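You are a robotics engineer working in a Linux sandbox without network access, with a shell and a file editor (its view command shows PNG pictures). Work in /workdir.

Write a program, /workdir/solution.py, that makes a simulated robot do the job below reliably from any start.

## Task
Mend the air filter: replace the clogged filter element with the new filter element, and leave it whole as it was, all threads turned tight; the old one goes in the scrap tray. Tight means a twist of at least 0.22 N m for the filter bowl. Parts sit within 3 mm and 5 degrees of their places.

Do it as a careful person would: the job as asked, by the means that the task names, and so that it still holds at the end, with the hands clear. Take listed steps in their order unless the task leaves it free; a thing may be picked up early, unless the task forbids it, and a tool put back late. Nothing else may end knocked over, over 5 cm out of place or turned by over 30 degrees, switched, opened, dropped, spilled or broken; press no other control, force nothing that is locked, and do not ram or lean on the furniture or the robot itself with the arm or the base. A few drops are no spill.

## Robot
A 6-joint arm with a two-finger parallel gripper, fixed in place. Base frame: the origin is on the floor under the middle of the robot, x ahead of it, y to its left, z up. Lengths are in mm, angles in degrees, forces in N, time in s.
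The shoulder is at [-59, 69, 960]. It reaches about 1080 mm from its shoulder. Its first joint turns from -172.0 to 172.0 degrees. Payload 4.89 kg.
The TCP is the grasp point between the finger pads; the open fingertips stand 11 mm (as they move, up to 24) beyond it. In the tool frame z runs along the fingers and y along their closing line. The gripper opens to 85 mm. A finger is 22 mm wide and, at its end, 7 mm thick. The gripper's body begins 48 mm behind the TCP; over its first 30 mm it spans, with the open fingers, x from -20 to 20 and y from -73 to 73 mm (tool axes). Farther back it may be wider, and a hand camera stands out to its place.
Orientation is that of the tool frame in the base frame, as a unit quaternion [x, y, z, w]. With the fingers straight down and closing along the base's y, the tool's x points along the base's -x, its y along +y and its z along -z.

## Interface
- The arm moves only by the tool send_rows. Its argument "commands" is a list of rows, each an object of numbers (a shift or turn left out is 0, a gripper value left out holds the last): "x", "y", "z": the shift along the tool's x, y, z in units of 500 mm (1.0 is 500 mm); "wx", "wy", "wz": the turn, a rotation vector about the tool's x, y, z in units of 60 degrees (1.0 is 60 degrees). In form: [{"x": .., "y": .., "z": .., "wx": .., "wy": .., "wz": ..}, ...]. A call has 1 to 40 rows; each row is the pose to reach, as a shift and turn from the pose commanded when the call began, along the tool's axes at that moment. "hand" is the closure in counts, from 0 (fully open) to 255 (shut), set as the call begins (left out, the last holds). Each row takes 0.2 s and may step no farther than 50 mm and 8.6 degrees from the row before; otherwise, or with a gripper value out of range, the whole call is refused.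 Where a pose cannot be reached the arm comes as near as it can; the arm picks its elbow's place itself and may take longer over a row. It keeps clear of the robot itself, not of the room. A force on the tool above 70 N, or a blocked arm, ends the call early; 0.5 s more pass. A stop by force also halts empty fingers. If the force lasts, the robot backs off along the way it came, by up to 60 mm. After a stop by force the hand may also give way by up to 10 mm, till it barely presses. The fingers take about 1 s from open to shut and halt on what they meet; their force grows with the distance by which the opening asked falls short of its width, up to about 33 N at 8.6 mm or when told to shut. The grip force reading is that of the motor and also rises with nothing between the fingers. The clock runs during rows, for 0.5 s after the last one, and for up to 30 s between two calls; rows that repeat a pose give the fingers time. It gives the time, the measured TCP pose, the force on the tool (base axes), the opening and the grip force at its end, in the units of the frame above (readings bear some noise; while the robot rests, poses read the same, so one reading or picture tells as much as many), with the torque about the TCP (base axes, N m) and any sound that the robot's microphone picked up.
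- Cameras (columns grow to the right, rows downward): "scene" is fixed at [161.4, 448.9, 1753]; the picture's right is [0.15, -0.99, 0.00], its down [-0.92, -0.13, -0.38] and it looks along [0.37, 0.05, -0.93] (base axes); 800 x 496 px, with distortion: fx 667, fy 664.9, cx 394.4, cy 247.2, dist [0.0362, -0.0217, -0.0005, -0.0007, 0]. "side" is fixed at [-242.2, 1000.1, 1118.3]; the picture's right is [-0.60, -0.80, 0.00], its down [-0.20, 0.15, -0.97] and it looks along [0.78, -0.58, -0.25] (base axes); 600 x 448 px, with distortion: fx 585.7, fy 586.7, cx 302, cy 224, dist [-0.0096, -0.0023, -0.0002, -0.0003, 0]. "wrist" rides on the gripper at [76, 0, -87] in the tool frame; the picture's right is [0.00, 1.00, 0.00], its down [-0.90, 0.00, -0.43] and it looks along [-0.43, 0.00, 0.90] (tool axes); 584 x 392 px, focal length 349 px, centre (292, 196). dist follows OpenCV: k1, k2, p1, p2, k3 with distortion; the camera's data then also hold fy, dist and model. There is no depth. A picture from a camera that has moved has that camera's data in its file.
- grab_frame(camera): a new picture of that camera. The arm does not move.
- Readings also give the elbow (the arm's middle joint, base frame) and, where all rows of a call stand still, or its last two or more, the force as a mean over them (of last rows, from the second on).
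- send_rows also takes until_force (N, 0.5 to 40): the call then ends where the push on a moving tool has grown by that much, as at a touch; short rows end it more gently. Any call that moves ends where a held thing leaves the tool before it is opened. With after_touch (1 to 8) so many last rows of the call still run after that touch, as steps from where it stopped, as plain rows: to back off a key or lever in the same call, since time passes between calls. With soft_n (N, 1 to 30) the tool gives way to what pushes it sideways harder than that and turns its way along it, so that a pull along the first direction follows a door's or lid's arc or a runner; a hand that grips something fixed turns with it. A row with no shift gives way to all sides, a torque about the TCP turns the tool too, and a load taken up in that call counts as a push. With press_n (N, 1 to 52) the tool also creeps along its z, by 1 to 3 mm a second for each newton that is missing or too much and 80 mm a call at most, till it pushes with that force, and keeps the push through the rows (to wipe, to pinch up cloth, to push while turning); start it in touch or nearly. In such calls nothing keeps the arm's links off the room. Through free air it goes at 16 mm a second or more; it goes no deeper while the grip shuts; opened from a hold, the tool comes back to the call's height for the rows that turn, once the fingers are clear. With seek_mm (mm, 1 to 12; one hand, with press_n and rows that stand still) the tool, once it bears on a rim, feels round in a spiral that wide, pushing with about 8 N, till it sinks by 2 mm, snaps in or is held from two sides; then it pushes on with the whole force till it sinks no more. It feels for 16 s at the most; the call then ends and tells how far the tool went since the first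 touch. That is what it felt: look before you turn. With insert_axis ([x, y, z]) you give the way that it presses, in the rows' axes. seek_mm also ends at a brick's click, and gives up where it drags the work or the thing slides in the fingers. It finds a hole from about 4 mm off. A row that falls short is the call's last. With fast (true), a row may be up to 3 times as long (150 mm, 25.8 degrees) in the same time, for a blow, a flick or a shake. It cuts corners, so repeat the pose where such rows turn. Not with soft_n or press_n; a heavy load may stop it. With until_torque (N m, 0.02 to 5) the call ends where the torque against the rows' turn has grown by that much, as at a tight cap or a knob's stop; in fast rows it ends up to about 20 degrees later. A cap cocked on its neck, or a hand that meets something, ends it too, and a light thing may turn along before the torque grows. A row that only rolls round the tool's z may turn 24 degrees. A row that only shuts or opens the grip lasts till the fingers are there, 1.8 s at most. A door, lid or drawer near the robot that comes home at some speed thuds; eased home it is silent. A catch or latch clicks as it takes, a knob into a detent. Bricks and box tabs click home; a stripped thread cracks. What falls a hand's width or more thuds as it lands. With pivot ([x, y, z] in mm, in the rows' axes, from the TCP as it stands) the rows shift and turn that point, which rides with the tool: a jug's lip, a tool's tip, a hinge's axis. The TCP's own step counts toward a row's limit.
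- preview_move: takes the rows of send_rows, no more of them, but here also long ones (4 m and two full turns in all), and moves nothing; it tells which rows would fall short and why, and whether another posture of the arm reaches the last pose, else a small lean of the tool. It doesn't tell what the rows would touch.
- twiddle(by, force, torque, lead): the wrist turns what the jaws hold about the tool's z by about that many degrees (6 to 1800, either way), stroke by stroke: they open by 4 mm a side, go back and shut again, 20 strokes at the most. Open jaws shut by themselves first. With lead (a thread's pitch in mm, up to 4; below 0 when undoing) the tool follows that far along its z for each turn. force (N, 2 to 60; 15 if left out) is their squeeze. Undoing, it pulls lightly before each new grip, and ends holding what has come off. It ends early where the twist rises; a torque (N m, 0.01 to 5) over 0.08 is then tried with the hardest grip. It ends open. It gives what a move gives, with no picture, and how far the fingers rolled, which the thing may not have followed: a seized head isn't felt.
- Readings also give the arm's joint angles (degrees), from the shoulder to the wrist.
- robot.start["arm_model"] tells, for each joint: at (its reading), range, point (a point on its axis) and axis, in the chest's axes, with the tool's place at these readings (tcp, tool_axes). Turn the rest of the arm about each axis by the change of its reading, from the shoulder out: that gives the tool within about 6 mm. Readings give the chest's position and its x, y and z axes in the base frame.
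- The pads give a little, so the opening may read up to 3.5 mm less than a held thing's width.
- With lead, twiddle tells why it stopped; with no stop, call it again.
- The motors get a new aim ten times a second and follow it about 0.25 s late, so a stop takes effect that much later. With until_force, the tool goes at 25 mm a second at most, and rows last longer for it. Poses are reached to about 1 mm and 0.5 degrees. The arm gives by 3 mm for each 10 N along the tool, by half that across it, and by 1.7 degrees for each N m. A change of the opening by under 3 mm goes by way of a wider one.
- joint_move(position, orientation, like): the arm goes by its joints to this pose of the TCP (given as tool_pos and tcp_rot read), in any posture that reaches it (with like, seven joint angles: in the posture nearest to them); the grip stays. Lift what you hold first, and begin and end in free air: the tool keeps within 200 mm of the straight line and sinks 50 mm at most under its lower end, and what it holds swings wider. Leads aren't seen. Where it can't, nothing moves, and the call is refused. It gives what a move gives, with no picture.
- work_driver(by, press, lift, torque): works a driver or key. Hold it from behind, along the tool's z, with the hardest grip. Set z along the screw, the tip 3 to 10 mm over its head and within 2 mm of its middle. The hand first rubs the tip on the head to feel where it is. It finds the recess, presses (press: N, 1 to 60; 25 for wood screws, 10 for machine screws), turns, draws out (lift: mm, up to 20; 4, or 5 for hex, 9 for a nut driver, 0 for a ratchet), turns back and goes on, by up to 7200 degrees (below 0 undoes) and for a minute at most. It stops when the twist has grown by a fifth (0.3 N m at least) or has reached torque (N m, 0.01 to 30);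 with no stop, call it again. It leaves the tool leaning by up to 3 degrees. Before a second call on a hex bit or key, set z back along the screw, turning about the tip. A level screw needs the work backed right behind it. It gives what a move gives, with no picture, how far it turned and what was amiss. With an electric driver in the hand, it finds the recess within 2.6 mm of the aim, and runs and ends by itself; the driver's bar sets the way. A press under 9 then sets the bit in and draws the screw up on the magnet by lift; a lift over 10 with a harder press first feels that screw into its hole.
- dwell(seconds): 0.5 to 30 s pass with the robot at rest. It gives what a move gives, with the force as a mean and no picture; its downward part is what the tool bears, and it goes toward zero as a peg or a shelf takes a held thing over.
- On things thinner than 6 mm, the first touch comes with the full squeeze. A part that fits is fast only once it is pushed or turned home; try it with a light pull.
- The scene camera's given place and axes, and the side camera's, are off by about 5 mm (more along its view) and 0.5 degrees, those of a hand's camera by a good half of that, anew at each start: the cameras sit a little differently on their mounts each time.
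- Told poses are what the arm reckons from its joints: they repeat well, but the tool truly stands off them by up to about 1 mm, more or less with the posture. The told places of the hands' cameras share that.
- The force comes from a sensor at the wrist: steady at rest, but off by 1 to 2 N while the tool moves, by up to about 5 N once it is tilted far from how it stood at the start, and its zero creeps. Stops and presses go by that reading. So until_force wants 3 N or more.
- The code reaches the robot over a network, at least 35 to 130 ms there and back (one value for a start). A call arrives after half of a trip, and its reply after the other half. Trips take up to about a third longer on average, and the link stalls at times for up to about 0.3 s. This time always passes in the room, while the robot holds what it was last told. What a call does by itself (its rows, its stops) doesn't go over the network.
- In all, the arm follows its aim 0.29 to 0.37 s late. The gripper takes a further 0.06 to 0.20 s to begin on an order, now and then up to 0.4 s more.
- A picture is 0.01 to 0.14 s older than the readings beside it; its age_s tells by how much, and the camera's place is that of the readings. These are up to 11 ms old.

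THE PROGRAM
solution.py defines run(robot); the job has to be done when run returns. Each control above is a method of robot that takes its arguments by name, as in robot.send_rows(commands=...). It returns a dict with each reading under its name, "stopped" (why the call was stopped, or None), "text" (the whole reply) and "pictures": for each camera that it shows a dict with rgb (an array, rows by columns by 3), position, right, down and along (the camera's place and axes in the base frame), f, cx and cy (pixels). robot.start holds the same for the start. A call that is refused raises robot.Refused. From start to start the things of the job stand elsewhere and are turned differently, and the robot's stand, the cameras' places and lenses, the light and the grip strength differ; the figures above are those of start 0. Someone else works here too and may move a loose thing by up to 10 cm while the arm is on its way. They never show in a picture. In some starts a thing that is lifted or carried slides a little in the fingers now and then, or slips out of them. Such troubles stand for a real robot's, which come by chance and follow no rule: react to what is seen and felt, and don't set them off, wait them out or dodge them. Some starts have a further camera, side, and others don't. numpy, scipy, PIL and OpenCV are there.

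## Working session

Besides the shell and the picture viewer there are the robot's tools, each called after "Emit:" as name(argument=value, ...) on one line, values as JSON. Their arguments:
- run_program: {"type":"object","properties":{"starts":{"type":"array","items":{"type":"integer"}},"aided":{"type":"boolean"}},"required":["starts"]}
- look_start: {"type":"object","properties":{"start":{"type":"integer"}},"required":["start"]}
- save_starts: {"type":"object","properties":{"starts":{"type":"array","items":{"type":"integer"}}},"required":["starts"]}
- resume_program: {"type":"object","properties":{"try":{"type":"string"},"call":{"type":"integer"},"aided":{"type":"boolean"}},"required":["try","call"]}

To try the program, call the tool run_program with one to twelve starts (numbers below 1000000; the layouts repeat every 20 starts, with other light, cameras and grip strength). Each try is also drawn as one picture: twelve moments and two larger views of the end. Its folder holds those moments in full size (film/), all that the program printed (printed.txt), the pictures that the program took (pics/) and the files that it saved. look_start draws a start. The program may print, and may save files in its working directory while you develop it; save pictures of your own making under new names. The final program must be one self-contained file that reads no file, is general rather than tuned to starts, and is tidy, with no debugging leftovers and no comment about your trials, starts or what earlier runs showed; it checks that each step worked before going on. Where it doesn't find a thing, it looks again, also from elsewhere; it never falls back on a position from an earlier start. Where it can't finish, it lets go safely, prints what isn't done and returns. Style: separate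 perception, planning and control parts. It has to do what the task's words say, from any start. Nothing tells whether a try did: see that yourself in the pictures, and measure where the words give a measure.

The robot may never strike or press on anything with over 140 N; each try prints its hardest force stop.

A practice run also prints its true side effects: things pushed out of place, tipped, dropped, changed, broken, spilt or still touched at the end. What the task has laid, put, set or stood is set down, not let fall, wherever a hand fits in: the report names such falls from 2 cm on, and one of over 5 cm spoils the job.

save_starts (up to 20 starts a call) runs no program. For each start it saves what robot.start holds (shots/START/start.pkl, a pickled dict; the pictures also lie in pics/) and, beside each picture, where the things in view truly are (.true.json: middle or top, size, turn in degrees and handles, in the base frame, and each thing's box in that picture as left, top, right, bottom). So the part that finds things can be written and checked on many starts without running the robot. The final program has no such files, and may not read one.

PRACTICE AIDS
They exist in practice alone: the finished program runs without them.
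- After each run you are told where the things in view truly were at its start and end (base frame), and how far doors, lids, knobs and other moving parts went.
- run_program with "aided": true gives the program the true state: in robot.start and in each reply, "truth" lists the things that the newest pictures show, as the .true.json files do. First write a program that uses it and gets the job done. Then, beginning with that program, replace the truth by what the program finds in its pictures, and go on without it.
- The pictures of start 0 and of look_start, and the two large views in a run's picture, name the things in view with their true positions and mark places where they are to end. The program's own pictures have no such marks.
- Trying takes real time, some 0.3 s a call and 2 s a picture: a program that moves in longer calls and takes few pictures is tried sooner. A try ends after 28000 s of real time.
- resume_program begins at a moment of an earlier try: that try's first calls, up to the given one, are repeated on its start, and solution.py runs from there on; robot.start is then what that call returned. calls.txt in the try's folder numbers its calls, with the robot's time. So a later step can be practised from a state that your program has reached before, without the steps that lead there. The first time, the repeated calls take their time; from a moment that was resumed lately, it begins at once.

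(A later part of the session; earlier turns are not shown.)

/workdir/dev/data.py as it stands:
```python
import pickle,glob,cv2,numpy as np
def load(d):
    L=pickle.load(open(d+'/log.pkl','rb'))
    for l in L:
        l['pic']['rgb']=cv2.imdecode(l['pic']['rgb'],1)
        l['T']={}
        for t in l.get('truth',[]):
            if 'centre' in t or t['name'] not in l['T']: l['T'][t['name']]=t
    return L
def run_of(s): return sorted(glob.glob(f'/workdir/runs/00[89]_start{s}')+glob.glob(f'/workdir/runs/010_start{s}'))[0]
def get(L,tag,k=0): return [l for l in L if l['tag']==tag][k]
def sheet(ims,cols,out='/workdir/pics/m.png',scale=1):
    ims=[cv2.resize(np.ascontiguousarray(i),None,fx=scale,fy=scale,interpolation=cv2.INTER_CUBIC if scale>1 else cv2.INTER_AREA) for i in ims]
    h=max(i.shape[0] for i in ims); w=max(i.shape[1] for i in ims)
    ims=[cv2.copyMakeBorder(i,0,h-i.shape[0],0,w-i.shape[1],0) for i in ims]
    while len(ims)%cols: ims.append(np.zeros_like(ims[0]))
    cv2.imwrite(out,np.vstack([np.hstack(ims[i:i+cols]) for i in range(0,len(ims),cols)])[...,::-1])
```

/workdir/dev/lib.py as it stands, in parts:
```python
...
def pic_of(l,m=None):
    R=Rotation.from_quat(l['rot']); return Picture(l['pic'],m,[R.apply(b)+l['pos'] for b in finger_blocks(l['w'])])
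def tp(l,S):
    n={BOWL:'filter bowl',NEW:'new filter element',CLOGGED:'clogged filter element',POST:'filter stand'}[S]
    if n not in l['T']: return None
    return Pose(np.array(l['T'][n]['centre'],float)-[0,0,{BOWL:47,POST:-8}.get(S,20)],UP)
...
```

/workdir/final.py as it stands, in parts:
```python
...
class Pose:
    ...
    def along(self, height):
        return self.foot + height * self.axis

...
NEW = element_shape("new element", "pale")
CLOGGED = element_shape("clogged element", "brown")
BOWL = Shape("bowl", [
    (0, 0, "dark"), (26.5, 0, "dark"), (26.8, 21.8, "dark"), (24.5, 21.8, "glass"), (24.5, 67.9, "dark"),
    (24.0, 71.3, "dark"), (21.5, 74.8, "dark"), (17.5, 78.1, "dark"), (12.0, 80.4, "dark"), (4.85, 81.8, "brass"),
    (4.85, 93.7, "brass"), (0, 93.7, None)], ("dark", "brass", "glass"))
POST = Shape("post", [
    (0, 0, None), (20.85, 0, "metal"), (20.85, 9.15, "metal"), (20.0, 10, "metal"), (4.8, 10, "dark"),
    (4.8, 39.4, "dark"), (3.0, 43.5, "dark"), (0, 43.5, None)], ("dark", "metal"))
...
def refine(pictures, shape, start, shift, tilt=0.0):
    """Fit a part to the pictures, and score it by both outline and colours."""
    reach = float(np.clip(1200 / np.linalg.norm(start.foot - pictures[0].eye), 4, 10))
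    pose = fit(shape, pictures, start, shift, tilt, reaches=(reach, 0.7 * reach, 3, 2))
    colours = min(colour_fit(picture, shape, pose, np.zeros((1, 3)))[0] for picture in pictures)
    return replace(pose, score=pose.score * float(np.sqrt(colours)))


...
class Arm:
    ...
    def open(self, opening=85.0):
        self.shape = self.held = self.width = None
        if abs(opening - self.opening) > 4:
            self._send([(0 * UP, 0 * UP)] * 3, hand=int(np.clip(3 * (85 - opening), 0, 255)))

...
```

```bash
cd /workdir && grep -vE "^[0-9]+ " runs/011_start25/trace.txt | sed -E "s/^(PIC [0-9]+ [^ ]*) .*/\1/" | cut -c1-170
```

```text
    find_parts bowl: foot [535.9 542.7 790.4] tilt 0.0 score 0.68 err  8.1s
    find_parts bowl: foot [546.6 517.5 772.7] tilt 0.0 score 0.60 err  8.1s
## Next: find the filter.
PIC 0 find_filter/overviews/look_at/look
    find_parts bowl: foot [544.9 559.8 792.4] tilt 0.0 score 0.80 err [ 4.9  4.8 -7.7] 1.5s
PIC 1 find_filter/look
PIC 2 find_filter/look
PIC 3 find_filter/look
PIC 4 find_filter/look
PIC 5 find_filter/look
    find_parts bowl: foot [544.2 558.7 794.6] tilt 0.0 score 0.80 err [ 4.2  3.7 -5.5] 0.1s
    find_parts bowl: foot [544.  558.5 800.7] tilt 0.0 score 0.81 err [4.  3.5 0.6] 0.1s
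    find_parts bowl: foot [543.4 557.4 794.8] tilt 0.0 score 0.58 err [ 3.4  2.4 -5.4] 0.1s
    find_parts bowl: foot [541.8 550.5 797.8] tilt 0.0 score 0.73 err [ 1.8 -4.5 -2.3] 0.1s
    find_parts bowl: foot [536.2 557.2 798.1] tilt 0.0 score 0.76 err [-3.8  2.2 -2. ] 0.1s
    mount [-0.2, -3.86, -4.1, -0.12, 0.01, -0.42]
    calibrate bowl: foot [540.3 555.  799.8] tilt 0.0 score 0.80 err [ 0.3 -0.  -0.3] 0.8s
## Next: find the new element and the scrap tray.
PIC 6 find_supplies/locate_free_spot/overviews/look_at/look
PIC 7 find_supplies/locate_free_spot/overviews/look_at/look
PIC 8 find_supplies/search/overviews/look_at/look
    find_parts new element: foot [630.9 740.7 743.3] tilt 0.0 score 0.72 err [-0.1  2.7 -0.7] 1.7s
PIC 9 find_supplies/search/look_at/look
PIC 10 find_supplies/locate_scrap_tray/overviews/look_at/look
    find_tray Tray(middle=array([465.3, 720. , 739.8]), heading=90, score=0.9959942102432251)
## Next: take off the bowl.
PIC 11 take_off_bowl/fetch/locate/look_at/look
    find_parts bowl: foot [540.7 555.7 797.6] tilt 0.0 score 0.82 err [ 0.7  0.7 -2.5] 0.3s
PIC 12 take_off_bowl/fetch/take/enclose/look
    find_parts bowl: foot [540.2 555.  798.9] tilt 0.0 score 0.84 err [ 0.2  0.  -1.3] 0.3s
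PIC 13 take_off_bowl/fetch/take/enclose/look
    find_parts bowl: foot [539.8 554.7 800. ] tilt 0.0 score 0.82 err [-0.2 -0.3 -0.1] 0.1s
PIC 14 take_off_bowl/put_aside/set_down/check_hold/look
    find_held bowl: foot [538.7 394.7 776.3] tilt 0.4 score 0.88 err [-0.5 -0.5  0.2] 0.5s
PIC 15 take_off_bowl/put_aside/set_down/check_hold/look
    find_held bowl: foot [539.4 395.2 739.9] tilt 0.2 score 0.81 err [-0.5  0.2 -0.3] 0.5s
## Next: put the clogged element in the scrap tray.
PIC 16 scrap_old_element/fetch/locate/look_at/look
    find_parts clogged element: foot [540.7 555.6 807.1] tilt 0.0 score 0.54 err [ 0.7  0.6 -2.9] 0.4s
PIC 17 scrap_old_element/fetch/take/enclose/look
    find_parts clogged element: foot [540.3 555.3 808.5] tilt 0.0 score 0.63 err [ 0.3  0.3 -1.5] 0.3s
PIC 18 scrap_old_element/fetch/take/enclose/look
    find_parts clogged element: foot [539.9 555.  809.4] tilt 0.0 score 0.74 err [-0.1 -0.  -0.6] 0.1s
PIC 19 scrap_old_element/locate_scrap_tray/look_at/look
    find_tray Tray(middle=array([465.3, 720. , 739.8]), heading=90, score=0.9690543413162231)
PIC 20 scrap_old_element/set_down/check_hold/look
    find_held clogged element: foot [465.1 719.8 775.8] tilt 0.4 score 0.67 err [ 0.1 -0.4 -0.2] 0.5s
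PIC 21 scrap_old_element/set_down/check_hold/look
    find_held clogged element: foot [465.6 720.1 743.9] tilt 0.3 score 0.62 err [-0.5  0.  -0.1] 0.5s
PIC 22 scrap_old_element/locate/look_at/look
    find_parts clogged element: foot [465.8 720.1 743.1] tilt 0.3 score 0.64 err [-0.2  0.  -0.9] 0.6s
## Next: fit the new element.
PIC 23 mount_part/fetch/locate/look_at/look
    find_parts new element: foot [630.9 737.8 745.2] tilt 0.0 score 0.65 err [-0.1 -0.2  1.2] 0.3s
PIC 24 mount_part/fetch/take/enclose/look
    find_parts new element: foot [630.6 737.6 744.9] tilt 0.0 score 0.75 err [-0.4 -0.4  0.9] 0.4s
PIC 25 mount_part/fetch/take/enclose/look
    find_parts new element: foot [631.1 738.1 743.7] tilt 0.0 score 0.74 err [ 0.1  0.1 -0.3] 0.1s
PIC 26 mount_part/locate/look_at/look
    find_parts post: foot [540.2 554.8 799.8] tilt 0.0 score 0.92 err  0.4s
PIC 27 mount_part/set_down/check_hold/look
    find_held new element: foot [540.1 554.3 856.9] tilt 0.6 score 0.72 err [ 0.2  0.5 -0.1] 0.5s
PIC 28 mount_part/set_down/check_hold/look
    find_held new element: foot [540.1 554.9 809.5] tilt 0.1 score 0.71 err [ 0.1 -0.  -0.5] 0.4s
PIC 29 mount_part/locate/look_at/look
    find_parts new element: foot [541.2 555.4 806.1] tilt 0.1 score 0.59 err [ 1.2  0.4 -3.9] 0.7s
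## Next: put the bowl back on.
PIC 30 mount_part/fetch/locate/look_at/look
    find_parts bowl: foot [539.9 395.7 737.6] tilt 0.2 score 0.81 err [ 0.   0.7 -2.6] 0.2s
PIC 31 mount_part/fetch/take/enclose/look
    find_parts bowl: foot [539.7 395.6 738.9] tilt 0.2 score 0.79 err [-0.2  0.6 -1.3] 0.2s
PIC 32 mount_part/fetch/take/enclose/look
    find_parts bowl: foot [539.4 395.3 739.7] tilt 0.2 score 0.72 err [-0.5  0.2 -0.4] 0.1s
PIC 33 mount_part/locate/look_at/look
    find_parts new element: foot [540.9 555.2 806. ] tilt 0.0 score 0.56 err [ 0.9  0.2 -4. ] 0.6s
PIC 34 mount_part/set_down/check_hold/look
    find_held bowl: foot [539.8 554.6 862.4] tilt 0.7 score 0.84 err [-0.7 -0.5  0.3] 0.5s
PIC 35 mount_part/set_down/check_hold/look
    find_held bowl: foot [539.9 555.1 805.7] tilt 0.2 score 0.84 err [ 0.   0.1 -0.5] 0.6s
PIC 36 mount_part/locate/look_at/look
    find_parts bowl: foot [540.5 555.4 803.4] tilt 0.2 score 0.83 err [ 0.6  0.4 -2.7] 0.2s
## Next: screw the bowl tight.
PIC 37 tighten_bowl/locate/look_at/look
    find_parts bowl: foot [540.8 555.5 803.4] tilt 0.2 score 0.84 err [ 0.9  0.6 -2.7] 0.2s
PIC 38 tighten_bowl/enclose/look
    find_parts bowl: foot [540.4 554.9 804.9] tilt 0.0 score 0.84 err [ 0.4 -0.1 -1.3] 0.3s
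PIC 39 tighten_bowl/enclose/look
    find_parts bowl: foot [540. 555. 806.] tilt 0.0 score 0.80 err [ 0.  -0.  -0.1] 0.1s
## The bowl is tight at 0.35 N m.
PIC 40 tighten_bowl/locate/look_at/look
    find_parts bowl: foot [540.7 555.6 797.9] tilt 0.0 score 0.83 err [ 0.7  0.6 -2.3] 0.3s
## Next: check the scrap tray.
PIC 41 check_scrap/locate_scrap_tray/look_at/look
    find_tray Tray(middle=array([465.3, 723. , 739.8]), heading=90, score=0.8854213356971741)
PIC 42 check_scrap/locate/look_at/look
    find_parts clogged element: foot [466.  720.4 743.4] tilt 0.3 score 0.68 err [-0.   0.3 -0.6] 0.6s
## The air filter is mended.
```

View /workdir/runs/011_start25/film.png

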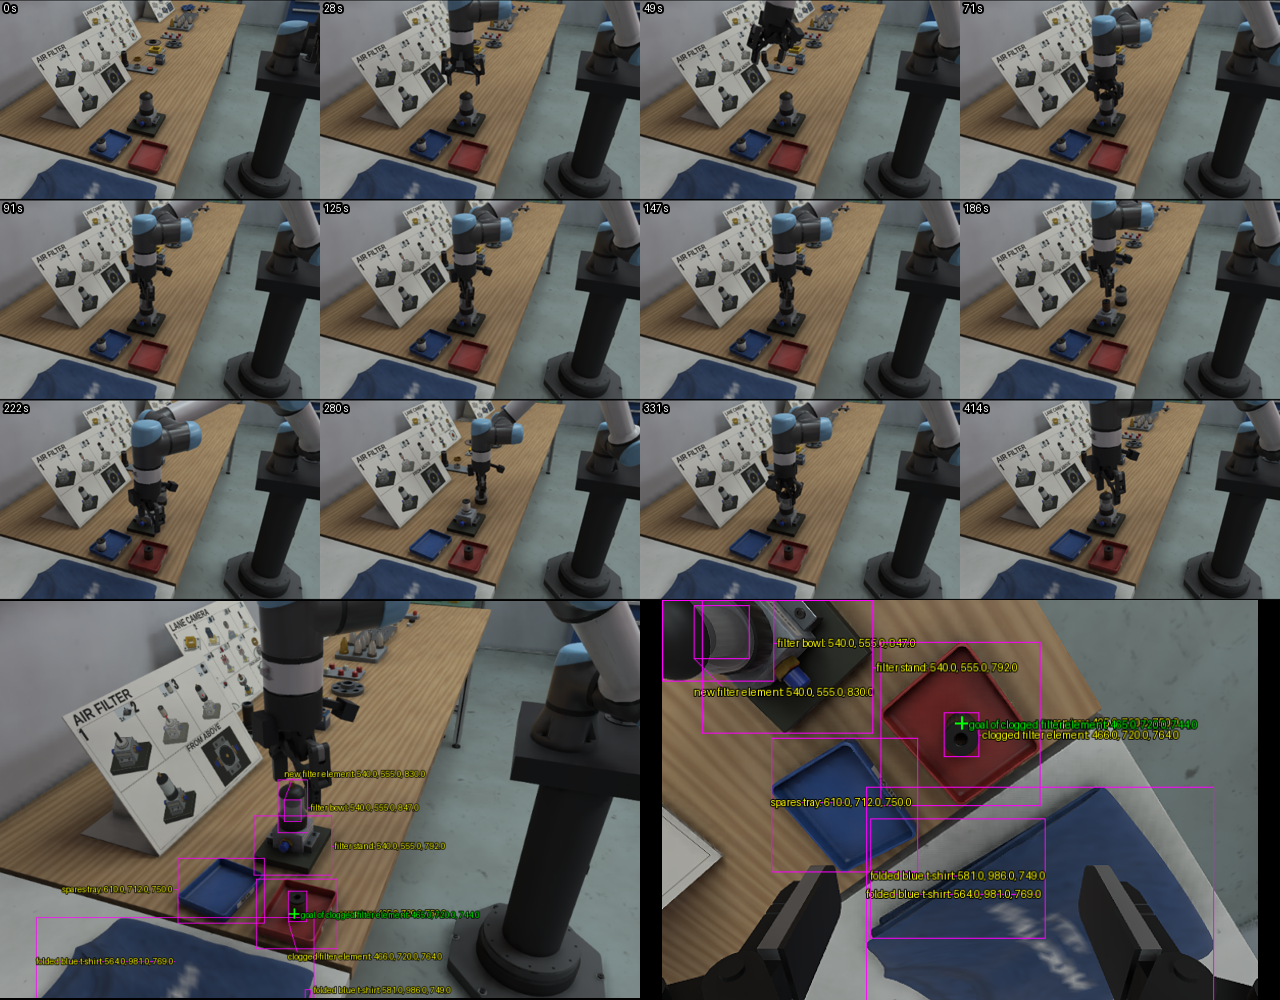

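```bash
cd /workdir && cat dev/tune.py | head -70 && cat > dev/ev7.py <<'EOF'
exec(open('/workdir/dev/lib.py').read())
from multiprocessing import Pool
cv2.setNumThreads(1)
np.set_printoptions(precision=1,suppress=True,linewidth=200)
CASES=[('overview',BOWL),('cal',BOWL),('bowl_hover',BOWL),('bowl2_high',BOWL),('bowl2_hover',BOWL),('bowl2_around',BOWL),('old_high',CLOGGED),('old_hover',CLOGGED),('old_around',CLOGGED),('overview',NEW),('new_high',NEW),('new_hover',NEW),('new_around',NEW),('new_done',NEW),('post',POST)]
M=pickle.load(open('/workdir/dev/mounts.pkl','rb'))
def one(s):
    L=load(run_of(s)); out={}
    for tag,S in CASES:
        l=get(L,tag,0 if tag=='cal' else -1); P=tp(l,S); pic=pic_of(l,M[s])
        if P is None: continue
        p=refine([pic],S,P,(3,3,3)); out[tag,S.name]=(np.linalg.norm(pic.eye-P.along(S.height)),p.foot[2]-P.foot[2],p.score)
    return out
if __name__=='__main__':
    with Pool(2) as P: R=P.map(one,range(20))
    for k in R[0]:
        A=np.array([r[k] for r in R if k in r]); print(k,'dist %.0f dz mean %.1f sd %.1f range %.1f %.1f score %.2f'%(A[:,0].mean(),A[:,1].mean(),A[:,1].std(),A[:,1].min(),A[:,1].max(),A[:,2].mean()))
EOF
python3 dev/ev7.py
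```

```text
from geom import *
import json,os
P0=dict(rc=27,hc=18,rc0=27,rb=25,hd=63,d1=68,d2=72.5,d3=76,d4=78.5,d5=80,rt=4.9,top=93, er=15,eh=3,eh0=3,erp=14,eri=5.3,erc=6.3,eco=.6,brp=14,pb=21,pc=1.3,rp=4.7,ph0=41,prt=2.5,ph=44)
if os.path.exists('P.json'): P0.update(json.load(open('P.json')))
def shapes(P):
    g=type('g',(),P)
    B=Shape('b',[(0,0,'dark'),(g.rc0,0,'dark'),(g.rc,g.hc,'dark'),(g.rb,g.hc,'glass'),(g.rb,g.hd,'dark'),(24,g.d1,'dark'),(21.5,g.d2,'dark'),(17.5,g.d3,'dark'),(12,g.d4,'dark'),(g.rt,g.d5,'brass'),(g.rt,g.top,'brass'),(0,g.top,None)],['dark','brass'])
    def E(m,rp): return Shape('e',[(g.eri,0,'dark'),(g.er-g.eco,0,'dark'),(g.er,g.eco,'dark'),(g.er,g.eh0,'dark'),(rp,g.eh0,m),(rp,40-g.eh,'dark'),(g.er,40-g.eh,'dark'),(g.er,40-g.eco,'dark'),(g.er-g.eco,40,'dark'),(g.erc,40,'dark'),(g.eri,40-g.erc+g.eri,'dark'),(g.eri,40-g.eh,m),(g.eri,g.eh0,'dark'),(g.eri,0,None)],['dark',m])
    S=Shape('p',[(0,0,None),(g.pb,0,'metal'),(g.pb,10-g.pc,'metal'),(g.pb-g.pc,10,'metal'),(g.rp,10,'dark'),(g.rp,g.ph0,'dark'),(g.prt,g.ph,'dark'),(0,g.ph,None)],['dark','metal'])
    return dict(B=B,N=E('pale',g.erp),O=E('brown',g.brp),S=S)
NM=dict(B='filter bowl',N='new filter element',O='clogged filter element',S='filter stand')
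def items(L):
    out=[]
    for l in L:
        t=l['tag']
        for k,tags,z,exact in (('B',('cal','bowl_hover','end'),800,1),('B',('bowl_parked','bowl2_hover','bowl2_around'),740,0),('B',('bowl2_on',),806,1),('O',('old_hover','old_around','old_high'),810,1),('N',('new_hover','new_around'),744,0),('N',('new_done',),810,1),('S',('post',),800,1)):
            if t in tags and NM[k] in l['T']: out.append((k,l,np.array([*l['T'][NM[k]]['centre'][:2],z],float),exact))
    return out
if __name__=='__main__':
    starts=[1,2,3,4,7,9,10,12,14,18]; keys=list(P0); D=[]
    for s in starts:
        L=load(run_of(s)); it=items(L); m=np.zeros(6); SH=shapes(P0)
        cal=[i for i in it if i[1]['tag']=='cal']
        fit(SH['B'],[Picture(i[1]['pic']) for i in cal],Pose(cal[0][2],UP),0.7,mount=m,reaches=(14,10,7,4,2.5))
        D.append([m,[[k,Picture(l['pic'],m),f,ex,np.zeros(3)] for k,l,f,ex in it]])
    P=dict(P0)
    for reach in eval(sys.argv[1]):
        SH=shapes(P); dC={k:np.stack([(shapes({**P,q:P[q]+.01})[k].corners-SH[k].corners)/.01 for q in keys]) for k in SH}
        n=len(keys)+sum(6+3*len(d[1]) for d in D); H=np.zeros((n,n)); g=np.zeros(n); col=len(keys); sup={k:[] for k in SH}
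        for m,its in D:
            mc=col; col+=6
            for j,sg in enumerate([4]*3+[.5]*3): H[mc+j,mc+j]+=1/sg**2; g[mc+j]+=m[j]/sg**2
            for k,pic,f,ex,off in its:
                pic.place(m); S=SH[k]; pose=Pose(f+off,UP); pts,nr,fo,w=find_edges(pic,S,pose,reach)
                res=lambda p: ((pic.project(p)-fo)*nr).sum(1); W=pts+f+off; r0=res(W)
                Jp=np.stack([(res(W+e*.01)-r0)/.01 for e in np.eye(3)],1)
                Jm=[]
                for e in np.eye(6): pic.place(m+e*.01); Jm.append((res(W)-r0)/.01)
                pic.place(m)
                rz=np.stack([np.hypot(pts[:,0],pts[:,1]),pts[:,2]],1); a=S.corners[:-1]; d=np.diff(S.corners,axis=0)
                t=np.clip(((rz[:,None]-a)*d).sum(2)/(d*d).sum(1),0,1); b=np.linalg.norm(a+t[...,None]*d-rz[:,None],axis=2).argmin(1); t=t[np.arange(len(b)),b]
                dd=dC[k][:,b]*(1-t)[:,None]+dC[k][:,b+1]*t[:,None]
                Jr=(Jp[:,:2]*unit(pts[:,:2])).sum(1); Jg=(dd[...,0]*Jr+dd[...,1]*Jp[:,2]).T
                J=np.hstack([Jg,np.stack(Jm,1),Jp]); idx=np.r_[np.arange(len(keys)),mc+np.arange(6),col+np.arange(3)]
                ww=w/(1+(r0/(reach/3))**2)**2*.5
                H[np.ix_(idx,idx)]+=J.T@(J*ww[:,None]); g[idx]+=J.T@(ww*r0)
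                for j,sg in enumerate([.3 if ex else .5]*2+[.25]): H[col+j,col+j]+=1/sg**2; g[col+j]+=off[j]/sg**2
                col+=3; sup[k].append((w*ramp(abs(r0),1.6,.8)).mean())
        H[np.arange(len(keys)),np.arange(len(keys))]+=20
        x=-np.linalg.solve(H,g)*1.3; col=len(keys)
        for q,v in zip(keys,x): P[q]=float(P[q]+v)
        for q in ('eco','pc'): P[q]=max(P[q],.2)
        P['erc']=max(P['erc'],P['eri']+.2)
        for m,its in D:
            m+=x[col:col+6]; col+=6
            for i in its: i[4]+=x[col:col+3]; col+=3
    print({k:round(np.mean(v),3) for k,v in sup.items()}); print({k:round(v,2) for k,v in P.items()})
    for s,(m,its) in zip(starts,D): print(s,np.round(m,2))
    for k in SH: o=np.array([i[4] for m,its in D for i in its if i[0]==k]); print(k,o.mean(0).round(2),o.std(0).round(2))
    json.dump(P,open('P.json','w'))
    its=D[-1][1]; sheet([draw(its[j][1],SH[its[j][0]],Pose(its[j][2]+its[j][4],UP),2) for j in (3,6,8,9,10,11,12,16)],4)
('overview', 'bowl') dist 319 dz mean -4.0 sd 0.7 range -5.6 -2.9 score 0.82
('cal', 'bowl') dist 212 dz mean -1.8 sd 0.4 range -2.4 -1.1 score 0.82
('bowl_hover', 'bowl') dist 147 dz mean 0.5 sd 0.1 range 0.2 0.8 score 0.72
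('bowl2_high', 'bowl') dist 203 dz mean -1.2 sd 0.3 range -1.7 -0.6 score 0.83
('bowl2_hover', 'bowl') dist 146 dz mean -0.4 sd 0.2 range -0.8 -0.0 score 0.80
('bowl2_around', 'bowl') dist 92 dz mean 0.5 sd 0.3 range 0.1 1.2 score 0.75
('old_high', 'clogged element') dist 207 dz mean -1.3 sd 0.5 range -2.2 -0.4 score 0.56
('old_hover', 'clogged element') dist 153 dz mean -0.1 sd 0.2 range -0.5 0.4 score 0.70
('old_around', 'clogged element') dist 109 dz mean 0.5 sd 0.2 range 0.1 0.8 score 0.74
('overview', 'new element') dist 499 dz mean -1.6 sd 1.3 range -4.0 1.4 score 0.74
('new_high', 'new element') dist 250 dz mean -0.4 sd 0.6 range -2.1 0.5 score 0.60
('new_hover', 'new element') dist 164 dz mean 0.3 sd 0.2 range -0.1 1.0 score 0.71
('new_around', 'new element') dist 119 dz mean 0.6 sd 0.2 range 0.1 0.9 score 0.75
('new_done', 'new element') dist 159 dz mean -0.0 sd 0.2 range -0.4 0.4 score 0.72
('post', 'post') dist 163 dz mean 0.1 sd 0.5 range -1.1 0.9 score 0.91
```

```bash
cd /workdir && cat src/a_head.py src/b_see.py
```

```text
"""Replace the clogged element of an air filter.

The bowl is unscrewed and stood on the bench, the clogged element is set down
in the scrap tray, the new one is put on the post, and the bowl is screwed
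tight again.  Lengths are in mm, angles in degrees, forces in N.
"""
from contextlib import suppress
from dataclasses import dataclass, replace
from functools import cached_property

import cv2
import numpy as np
from scipy.optimize import least_squares
from scipy.spatial.transform import Rotation

UP = np.array([0.0, 0.0, 1.0])


def unit(v):
    return v / np.maximum(np.linalg.norm(v, axis=-1, keepdims=True), 1e-9)


def ramp(x, zero, one):
    return np.clip((x - zero) / (one - zero), 0.0, 1.0)


def wrap(angle):
    return (angle + 180.0) % 360.0 - 180.0


def level(heading):
    """The level unit vector with this heading."""
    return np.array([np.cos(np.radians(heading)), np.sin(np.radians(heading)), 0.0])


def heading_of(v):
    return float(np.degrees(np.arctan2(v[1], v[0])))


def apart(a, b):
    """Distance as seen from above."""
    return float(np.hypot(a[0] - b[0], a[1] - b[1]))


def at_height(point, z):
    return np.array([point[0], point[1], z], float)


def turn_between(a, b):
    """The least rotation that takes direction a to direction b."""
    cross = np.cross(a, b)
    if np.linalg.norm(cross) < 1e-9 and np.dot(a, b) < 0:
        cross = 1e-9 * unit(np.cross(a, [0.6, 0.8, 0.1]))
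    return Rotation.from_rotvec(unit(cross) * np.arctan2(np.linalg.norm(cross), np.dot(a, b)))


# ----------------------------------------------------------------------------
# Perception: pictures in, places of things out
# ----------------------------------------------------------------------------

WOOD = np.array([1.0, 0.78, 0.56])
BRIGHTNESS = {"dark": 0, "brown": 1, "brass": 2, "glass": 2, "metal": 3, "pale": 3}


def sample(image, uv):
    """Bilinear samples of an image at pixel places; zero outside it."""
    flat = np.nan_to_num(uv).reshape(-1, 2).astype(np.float32)
    count = len(flat)
    flat = np.pad(flat, ((0, -count % 1024 + 1024), (0, 0))).reshape(-1, 1024, 2)
    values = cv2.remap(image, flat, None, cv2.INTER_LINEAR)
    return values.reshape(-1, *image.shape[2:])[:count].reshape(*uv.shape[:-1], *image.shape[2:])


class Picture:
    """One picture with its camera's geometry and maps of the colours that matter."""

    def __init__(self, data, mount=None, blind=()):
        self.data = data
        self.blind = blind
        self.place(np.zeros(6) if mount is None else mount)

    def place(self, mount):
        """Correct the camera's told place by a shift and a turn in its own axes."""
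        axes = unit(np.array([self.data[k] for k in ("right", "down", "along")], float))
        self.eye = np.asarray(self.data["position"], float) + mount[:3] @ axes
        self.axes = Rotation.from_rotvec(mount[3:], degrees=True).as_matrix().T @ axes

    def project(self, points):
        d = self.data
        local = (points - self.eye) @ self.axes.T
        depth = np.maximum(local[..., 2], 1e-3)
        x, y = np.clip(local[..., 0] / depth, -2, 2), np.clip(local[..., 1] / depth, -2, 2)
        if d.get("dist") is not None:
            k1, k2, p1, p2, k3 = d["dist"]
            rr = np.minimum(x * x + y * y, 1.5)
            scale = 1 + rr * (k1 + rr * (k2 + rr * k3))
            x, y = (x * scale + 2 * p1 * x * y + p2 * (rr + 2 * x * x),
                    y * scale + 2 * p2 * x * y + p1 * (rr + 2 * y * y))
        return np.stack([d["f"] * x + d["cx"] - 0.5, d.get("fy", d["f"]) * y + d["cy"] - 0.5], -1)

    @cached_property
    def clear(self):
        """One where the picture shows the room, zero on the robot's own fingers."""
        mask = np.ones(self.data["rgb"].shape[:2], np.uint8)
        for corners in self.blind:
            hull = cv2.convexHull(np.round(self.project(corners)).astype(np.int32))
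            cv2.fillConvexPoly(mask, hull, 0)
        return mask.astype(np.float32)

    @cached_property
    def rgb(self):
        """The picture, balanced so that the wooden bench top has a standard colour."""
        rgb = cv2.GaussianBlur(np.asarray(self.data["rgb"], np.float32), (0, 0), 0.7) + 2.0
        r, g, b = rgb[::3, ::3].reshape(-1, 3).T
        wood = (r > 1.05 * g) & (r < 1.6 * g) & (g > 1.14 * b) & (g < 1.9 * b) & (r > 55)
        if wood.mean() < 0.03:
            return rgb / (1.2 * float(np.percentile(g, 80)))
        return (rgb * WOOD / np.median([r[wood], g[wood], b[wood]], axis=1)).astype(np.float32)

    @cached_property
    def colours(self):
        """For each material, how well each pixel fits it, from 0 to 1."""
        rgb = cv2.GaussianBlur(self.rgb, (0, 0), 0.8)
        r, g, b = np.moveaxis(rgb, 2, 0)
        light = rgb.mean(axis=2)
        warm, yellow = np.log(r / g), np.log(g / b)
        grey = ramp(np.hypot(warm - 0.06, yellow - 0.03), 0.28, 0.16)
        return {
            "dark": ramp(light, 0.55, 0.38) * ramp(np.abs(warm - 0.08), 0.4, 0.2) * ramp(np.abs(yellow), 0.3, 0.14),
            "pale": ramp(light, 0.3, 0.47) * grey,
            "metal": ramp(light, 0.35, 0.5) * grey,
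            "glass": ramp(light, 0.25, 0.4) * grey,
            "brown": ramp(light, 0.55, 0.42) * ramp(warm, 0.13, 0.22) * ramp(yellow, 0.05, 0.14),
            "brass": ramp(yellow, 0.42, 0.62) * ramp(warm, 0.6, 0.45),
            "red": ramp(warm, 0.5, 0.7) * ramp(yellow, 0.35, 0.2),
            "blue": ramp(warm, -0.15, -0.3) * ramp(yellow, -0.2, -0.35),
            "wood": ramp(np.hypot(warm - 0.25, yellow - 0.33), 0.24, 0.16) * ramp(light, 0.3, 0.42),
        }


@dataclass
class Pose:
    """Where a round part is: the middle of its foot, and its axis."""
    foot: np.ndarray
    axis: np.ndarray
    score: float = 0.0

    @cached_property
    def frame(self):
        return turn_between(UP, self.axis).as_matrix()

    @property
    def tilt(self):
        return float(np.degrees(np.arccos(np.clip(self.axis[2], -1, 1))))

    @property
    def lying(self):
        return self.tilt > 45

    def along(self, height):
        return self.foot + height * self.axis

    def shifted(self, shift):
        return Pose(self.foot + shift, self.axis)

    def distance(self, other):
        return max(float(np.linalg.norm(self.along(height) - other.along(height))) for height in (0, 40))

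    def to_world(self, points):
        return points @ self.frame.T + self.foot

    def to_local(self, points):
        return (points - self.foot) @ self.frame


class Shape:
    """A solid of revolution, given by its profile: (radius, height, material of the next band)."""

    CELL = 0.25

    def __init__(self, name, profile, tells, reversible=False):
        self.name, self.tells, self.reversible = name, tells, reversible
        self.corners = np.array([p[:2] for p in profile], float)
        self.materials = [p[2] for p in profile[:-1]]
        step = unit(np.diff(self.corners, axis=0))
        self.normals = np.stack([step[:, 1], -step[:, 0]], 1)
        self.radius, self.height = self.corners.max(axis=0)
        section = np.zeros((int(self.height / self.CELL) + 24, int(self.radius / self.CELL) + 24), np.uint8)
        cv2.fillPoly(section, [np.round(self.corners / self.CELL + [0, 8]).astype(np.int32)], 1)
        self.section = cv2.erode(section, np.ones((5, 5), np.uint8)) > 0

    def ways_round(self, pose):
        """The poses that look the same as this one."""
        return [pose, Pose(pose.along(self.height), -pose.axis)] if self.reversible else [pose]

    @staticmethod
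    def _ring(radius, height, angles):
        radius, height, angles = np.broadcast_arrays(radius, height, angles)
        return np.stack([radius * np.cos(angles), radius * np.sin(angles), height], -1)

    def _faces(self, band, points, angles, eye):
        return (self._ring(*self.normals[band], angles) * unit(eye - points)).sum(-1)

    def _unhidden(self, points, eye):
        steps = np.geomspace(1.5, self.height + self.radius, 36)[:, None, None]
        ray = points + steps * unit(eye - points)
        col = np.minimum(np.hypot(ray[..., 0], ray[..., 1]) / self.CELL, self.section.shape[1] - 1)
        row = np.clip(ray[..., 2] / self.CELL + 8, 0, self.section.shape[0] - 1)
        return ~self.section[row.astype(int), col.astype(int)].any(axis=0)

    @cached_property
    def _skin(self):
        """Points spread evenly over the bands whose colour tells the part."""
        rows = []
        for band, material in enumerate(self.materials):
            if material in self.tells:
                a, b = self.corners[band:band + 2]
                gap = 2.0 if max(a[0], b[0]) < 7 else self.radius / 5
                count = int(np.linalg.norm(b - a) / gap + 0.5)
                for share in (np.arange(count) + 0.5) / max(count, 1):
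                    radius, height = a + share * (b - a)
                    angles = np.linspace(0, 2 * np.pi, int(2 * np.pi * radius / gap) + 1, endpoint=False) + height
                    rows.append((self._ring(radius, height, angles), self._ring(*self.normals[band], angles),
                                 np.full(len(angles), self.tells.index(material))))
        return [np.concatenate(part) for part in zip(*rows)]

    def skin(self, eye):
        """The surface points that an eye sees, for each telling material."""
        points, normals, kinds = self._skin
        front = (normals * unit(eye - points)).sum(-1) > 0.15
        points, kinds = points[front], kinds[front]
        seen = self._unhidden(points, eye)
        return {m: points[seen & (kinds == k)] for k, m in enumerate(self.tells)}

    def outline(self, eye):
        """The edges that an eye sees: point, direction, way into the part, sign of the step outward."""
        rows = []

        def add(points, tangents, inward, sign):
            rows.append((points, tangents, inward, np.full(len(points), sign)))

        against_room = {"dark": 1, "brass": -1}
        for band, material in enumerate(self.materials):
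            (r0, z0), (r1, z1) = self.corners[band:band + 2]
            nr, nz = self.normals[band]
            if material and nr > 0.05:
                count = int(np.hypot(r1 - r0, z1 - z0) / 1.5) + 1
                share = (np.arange(count) + 0.5) / count
                radius, height = r0 + share * (r1 - r0), z0 + share * (z1 - z0)
                cosine = (nr * r0 + nz * (z0 - eye[2])) / (nr * max(np.hypot(eye[0], eye[1]), 1e-6))
                for side in (-1, 1) if abs(cosine) < 1 else ():
                    angles = np.full(count, np.arctan2(eye[1], eye[0]) + side * np.arccos(cosine))
                    add(self._ring(radius, height, angles), self._ring(r1 - r0, z1 - z0, angles),
                        -self._ring(nr, nz, angles), against_room.get(material, 0))
            if band == 0 or not (material and self.materials[band - 1]):
                continue
            before = self.materials[band - 1]
            angles = np.linspace(0, 2 * np.pi, int(24 + 3 * r0), endpoint=False)
            points = self._ring(r0, z0, angles)
            tangents = self._ring(1.0, 0.0, angles + np.pi / 2)
            first, second = (self._faces(b, points, angles, eye) > 0 for b in (band - 1, band))
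            pr, pz = self.normals[band - 1]
            if pr * nz - pz * nr > 0.01:
                inward = -self._ring(pr + nr, pz + nz, angles)
                for seen, shown in ((first & ~second, before), (second & ~first, material)):
                    add(points[seen], tangents[seen], inward[seen], against_room.get(shown, 0))
            if BRIGHTNESS[before] != BRIGHTNESS[material]:
                seen = first & second
                add(points[seen], tangents[seen], self._ring(r1 - r0, z1 - z0, angles)[seen],
                    np.sign(BRIGHTNESS[before] - BRIGHTNESS[material]))
        points, tangents, inward, signs = (np.concatenate(part) for part in zip(*rows))
        seen = self._unhidden(points, eye)
        return points[seen], unit(tangents[seen]), unit(inward[seen]), signs[seen]


def find_edges(picture, shape, pose, reach):
    """Pair points of the part's outline with the colour steps that lie within reach (pixels)."""
    points, tangents, inward, signs = shape.outline(pose.to_local(picture.eye))
    uv, ahead, inside = (picture.project(pose.to_world(points + d)) for d in (0, 0.2 * tangents, 0.2 * inward))
    seen = sample(picture.clear, uv) > 0.99
    points, signs, uv, run, inside = points[seen], signs[seen], uv[seen], unit(ahead - uv)[seen], inside[seen]
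    normals = run[:, ::-1] * [1, -1]
    normals *= np.where(((inside - uv) * normals).sum(1) > 0, -1, 1)[:, None]
    offsets = np.arange(-reach - 1.5, reach + 1.51, 0.5)
    line = uv[:, None] + offsets[:, None] * normals[:, None]
    profile = sum(sample(picture.rgb, line + shift * run[:, None]) for shift in (-1.2, 0, 1.2)) / 3
    step = profile[:, 4:] - profile[:, :-4]
    offsets = offsets[2:-2]
    strength = np.linalg.norm(step, axis=2) * (signs[:, None] * step.sum(2) >= 0)
    before, middle, after = strength[:, :-2], strength[:, 1:-1], strength[:, 2:]
    peaks = np.sqrt(middle) * (middle >= before) * (middle > after)
    best = np.argmax(peaks * np.exp(-0.7 * (offsets[1:-1] / reach) ** 2), axis=1)
    before, middle, after, peak = (x[np.arange(len(best)), best] for x in (before, middle, after, peaks))
    fine = np.clip((after - before) / np.maximum(2 * middle - before - after, 1e-6) / 4, -0.25, 0.25)
    found = uv + (offsets[1:-1][best] + fine)[:, None] * normals
    light = sample(picture.rgb, found).mean(axis=1)
    return points, normals, found, ramp(peak ** 2 / np.sqrt(0.05 + 2 * light), 0.03, 0.15)


def fit(shape, pictures, start, shift, tilt=0.0, mount=None, reaches=(7, 4, 2.5, 2)):
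    """Fit a part's outline to the pictures; shift and tilt tell how far it may be from the start.

    Given a mount, that correction of the camera's place is fitted too, in place.
    """
    spread = np.r_[np.broadcast_to(shift, 3), tilt, tilt, [0.0] * 6 if mount is None else [3.0, 3.0, 6.0] + [0.4] * 3]
    free = spread > 0
    values = np.r_[np.zeros(5), np.zeros(6) if mount is None else mount]

    def pose_at(x):
        values[free] = x
        if mount is not None:
            mount[:] = values[5:]
            for picture in pictures:
                picture.place(mount)
        axis = start.frame @ unit(np.r_[np.radians(values[3:5]), 1.0])
        return Pose(start.foot + values[:3] + shape.height / 2 * (start.axis - axis), axis)

    def misses(pose, edges):
        return np.concatenate([((p.project(pose.to_world(points)) - found) * normals).sum(1)
                               for p, (points, normals, found, _) in zip(pictures, edges)])

    def residuals(x, edges, weights, scale):
        miss = misses(pose_at(x), edges) / scale
        return np.r_[weights * miss / (1 + miss * miss) ** 0.4, x / spread[free]]

    pose = pose_at(values[free])
    for reach in reaches:
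        edges = [find_edges(p, shape, pose, reach) for p in pictures]
        weights = np.concatenate([e[3] for e in edges])
        if weights.sum() < 10:
            return replace(start, score=0.0)
        pose = pose_at(least_squares(residuals, values[free], args=(edges, np.sqrt(weights), reach / 3),
                                     x_scale=spread[free], max_nfev=12, ftol=1e-4).x)
    support = weights * ramp(np.abs(misses(pose, edges)), 1.6, 0.8)
    return replace(pose, score=float(support.sum() / max(len(support), 40)))
```

```bash
cd /workdir && cat src/c_find.py
```

```text
def element_shape(name, paper):
    return Shape(name, [
        (5.7, 0, "dark"), (14.45, 0, "dark"), (14.95, 0.5, "dark"), (14.95, 4.8, "dark"), (14.8, 4.8, paper),
        (14.8, 36.5, "dark"), (14.95, 36.5, "dark"), (14.95, 39.5, "dark"), (14.45, 40, "dark"), (7.2, 40, "dark"),
        (5.7, 38.5, "dark"), (5.7, 36.5, paper), (5.7, 4.8, "dark"), (5.7, 0, None)], ("dark", paper), True)


NEW = element_shape("new element", "pale")
CLOGGED = element_shape("clogged element", "brown")
BOWL = Shape("bowl", [
    (0, 0, "dark"), (26.5, 0, "dark"), (26.8, 21.8, "dark"), (24.5, 21.8, "glass"), (24.5, 67.9, "dark"),
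    (24.0, 71.3, "dark"), (21.5, 74.8, "dark"), (17.5, 78.1, "dark"), (12.0, 80.4, "dark"), (4.85, 81.8, "brass"),
    (4.85, 93.7, "brass"), (0, 93.7, None)], ("dark", "brass", "glass"))
POST = Shape("post", [
    (0, 0, None), (20.85, 0, "metal"), (20.85, 9.15, "metal"), (20.0, 10, "metal"), (4.8, 10, "dark"),
    (4.8, 39.4, "dark"), (3.0, 43.5, "dark"), (0, 43.5, None)], ("dark", "metal"))

HEAD_TOP = 60.0
SEAT = {POST: 0.0, BOWL: 6.0, CLOGGED: 10.0, NEW: 10.0}
PITCH = 2.0
TRAY_SIZE = np.array([120.0, 100.0])
TRAY_RIM = 20.0
TRAY_FLOOR = 4.0
SURE = 0.42


def colour_fit(picture, shape, pose, shifts):
    """How well the colours agree with the part at each of these shifts from the pose."""
    agreement = np.ones(len(shifts))
    for material, points in shape.skin(pose.to_local(picture.eye)).items():
        if len(points) < 3:
            agreement *= 0.4
            continue
        points = pose.to_world(points[np.linspace(0, len(points) - 1, min(len(points), 36)).astype(int)])
        uv = picture.project(points + shifts[:, None])
        clear = sample(picture.clear, uv)
        hits = (clear * sample(picture.colours[material], uv)).sum(1)
        agreement *= hits / np.maximum(clear.sum(1), 0.6 * len(points))
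    return agreement ** (1 / len(shape.tells))


def candidates(picture, shape, guesses, radius, plane):
    """The most promising poses within radius of the guesses, shifted in the given plane."""
    cell = min(2 * radius, 72.0)
    fine = np.arange(-cell / 2 + 1.5, cell / 2, 3.0)
    shifts = np.stack(np.meshgrid(fine, fine), -1).reshape(-1, 2) @ plane
    rings = int(np.ceil(radius / cell - 0.5))
    coarse = cell * np.arange(-rings, rings + 1)
    rows, columns = picture.clear.shape
    found = []
    for guess in guesses:
        for offset in np.stack(np.meshgrid(coarse, coarse), -1).reshape(-1, 2) @ plane:
            pose = guess.shifted(offset)
            u, v = picture.project(pose.along(shape.height / 2) + shifts).T
            if np.linalg.norm(offset) < radius + cell / 2 and ((u > 0) & (u < columns) & (v > 0) & (v < rows)).any():
                scores = colour_fit(picture, shape, pose, shifts)
                for _ in range(3):
                    best = shifts[np.argmax(scores)]
                    found.append(Pose(pose.foot + best, pose.axis, float(scores.max())))
                    scores = scores * (np.linalg.norm(shifts - best, axis=1) > 9)
    return distinct([pose for pose in found if pose.score > 0.3], 6, int(4 + min(radius, 400) / 8) * len(guesses[:3]))


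def distinct(poses, gap, count):
    """The best poses, without those that repeat a better one."""
    chosen = []
    for pose in sorted(poses, key=lambda p: -p.score):
        if len(chosen) < count and all(pose.distance(other) > gap for other in chosen):
            chosen.append(pose)
    return chosen


def refine(pictures, shape, start, shift, tilt=0.0):
    """Fit a part to the pictures, and score it by both outline and colours."""
    reach = float(np.clip(1200 / np.linalg.norm(start.foot - pictures[0].eye), 4, 10))
    pose = fit(shape, pictures, start, shift, tilt, reaches=(reach, 0.7 * reach, 3, 2))
    colours = min(colour_fit(picture, shape, pose, np.zeros((1, 3)))[0] for picture in pictures)
    return replace(pose, score=pose.score * float(np.sqrt(colours)))


def find_parts(picture, shape, guesses, radius, rise=2.0, plane=np.eye(3)[:2]):
    """The poses near the guesses at which the picture shows the part, the surest first."""
    poses = [refine([picture], shape, start, (3, 3, rise), 12.0 * start.lying)
             for start in candidates(picture, shape, guesses, radius, plane)]
    return distinct([pose for pose in poses if pose.score >= SURE], 25, 3)


def find_part(*arguments, **options):
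    """The surest of those poses, or None."""
    return next(iter(find_parts(*arguments, **options)), None)


def find_held(picture, shape, expected, hand):
    """Where a held part is now, or None; it may have slid or swung between the pads."""
    x, y, z = hand.rotation.as_matrix().T
    poses = []
    for angle in (0, -9, 9, -18, 18):
        swing = Rotation.from_rotvec(angle * y, degrees=True)
        guess = Pose(hand.position + swing.apply(expected.foot - hand.position), swing.apply(expected.axis))
        poses += find_parts(picture, shape, [guess], 18, 5.0, np.array([x, z]))
    if not poses:
        return None
    return fit(shape, [picture], max(poses, key=lambda p: p.score), 3.0, 3.0, reaches=(4, 3, 2))


def calibrate(pictures, rough):
    """From views all round the bowl: its pose, and the error in the hand camera's told place."""
    sightings = [(picture, find_part(picture, BOWL, [rough], 24, 8.0)) for picture in pictures]
    sightings = [(picture, pose) for picture, pose in sightings if pose]
    if len(sightings) < len(pictures) - 1:
        return None, None
    terms = [np.c_[np.eye(3), -picture.axes.T] for picture, _ in sightings] + [np.eye(6)[3:] * 0.15]
    values = [pose.foot for _, pose in sightings] + [np.zeros(3)]
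    foot, shift = np.linalg.lstsq(np.vstack(terms), np.hstack(values), rcond=None)[0].reshape(2, 3)
    mount = np.r_[shift, 0.0, 0.0, 0.0]
    bowl = fit(BOWL, [picture for picture, _ in sightings], Pose(foot, UP), (5, 5, 8), 0.0, mount, (8, 6, 4, 2.5, 2))
    return (bowl, mount) if bowl.score > 0.6 else (None, None)


class Plan:
    """Colour maps of pictures, laid out as seen from above on a level plane."""

    def __init__(self, pictures, middle, radius, cell):
        self.pictures, self.cell = pictures, cell
        ticks = np.arange(-radius, radius + 1, cell)
        x, y = np.meshgrid(middle[0] + ticks, middle[1] + ticks)
        self.points = np.stack([x, y, np.full_like(x, middle[2])], -1)
        self.pixels = [p.project(self.points) for p in pictures]
        self.clear = [sample(p.clear, uv) for p, uv in zip(pictures, self.pixels)]
        self.seen = np.max(self.clear, axis=0)

    def colour(self, name):
        return np.max([clear * sample(p.colours[name], uv)
                       for p, uv, clear in zip(self.pictures, self.pixels, self.clear)], axis=0)

    def room(self):
        """For each cell, the distance to the nearest spot that is not bare bench."""
        bare = cv2.medianBlur((self.colour("wood") > 0.5).astype(np.uint8), 5)
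        return self.cell * cv2.distanceTransform(np.pad(bare, 1), cv2.DIST_L2, 5)[1:-1, 1:-1]


@dataclass
class Tray:
    middle: np.ndarray
    heading: float
    score: float

    def inside_by(self, point):
        """How far inside the rim a point lies."""
        offset = np.array([(point - self.middle) @ level(self.heading + turn) for turn in (0, 90)])
        return float(np.min(TRAY_SIZE / 2 - np.abs(offset)))


def find_tray(pictures, colour, near, radius):
    """The tray of this colour near a point of the bench top, or None."""
    plan = Plan(pictures, near + 0.75 * TRAY_RIM * UP, radius + 90, 3.0 if radius < 400 else 6.0)
    paint = plan.colour(colour)
    ticks = plan.cell * np.arange(-int(105 / plan.cell), int(105 / plan.cell) + 1)
    x, y = np.meshgrid(ticks, ticks)
    best = None
    for heading in range(0, 180, 6):
        c, s, _ = level(heading)
        beyond = np.maximum(np.abs(c * x + s * y) - TRAY_SIZE[0] / 2, np.abs(c * y - s * x) - TRAY_SIZE[1] / 2)
        shares = []
        for zone in (beyond < 0, (beyond > 3) & (beyond < 22)):
            painted, seen = (cv2.filter2D(m, -1, (zone / zone.sum()).astype(np.float32),
                                          borderType=cv2.BORDER_CONSTANT) for m in (paint, plan.seen))
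            shares.append(painted / (0.6 * seen + 0.4))
        scores = shares[0] - 1.5 * shares[1]
        cell = np.unravel_index(np.argmax(scores), scores.shape)
        if best is None or scores[cell] > best.score:
            best = Tray(at_height(plan.points[cell], near[2]), heading, float(scores[cell]))
    return best if best.score > 0.4 else None


def fingertip(opening):
    """How far the fingertips stand beyond the TCP at this opening."""
    return float(np.sqrt(57.2 ** 2 - (opening / 2 - 4.8) ** 2)) - 32.5


def finger_blocks(opening):
    """Corner points, in the tool frame, of convex blocks that cover the fingers."""
    tip, face = fingertip(opening), opening / 2
    sections = [[(face, tip + 1, 12), (face + 9, tip + 1, 12), (face, tip - 40, 12), (face + 22, tip - 40, 14)],
                [(face + 2, tip - 36, 15), (face + 24, tip - 30, 15), (14, -50, 20), (75, -50, 20)]]
    return [np.array([(x * half, side * y, z) for y, z, half in section for x in (-1, 1)])
            for section in sections for side in (-1, 1)]


def part_block(shape, pose):
    """Corner points of a convex block that covers a part."""
    return pose.to_world(np.array([(radius + 1.5) * level(heading) + height * UP
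                                   for radius, height in shape.corners for heading in range(0, 360, 20)]))
```

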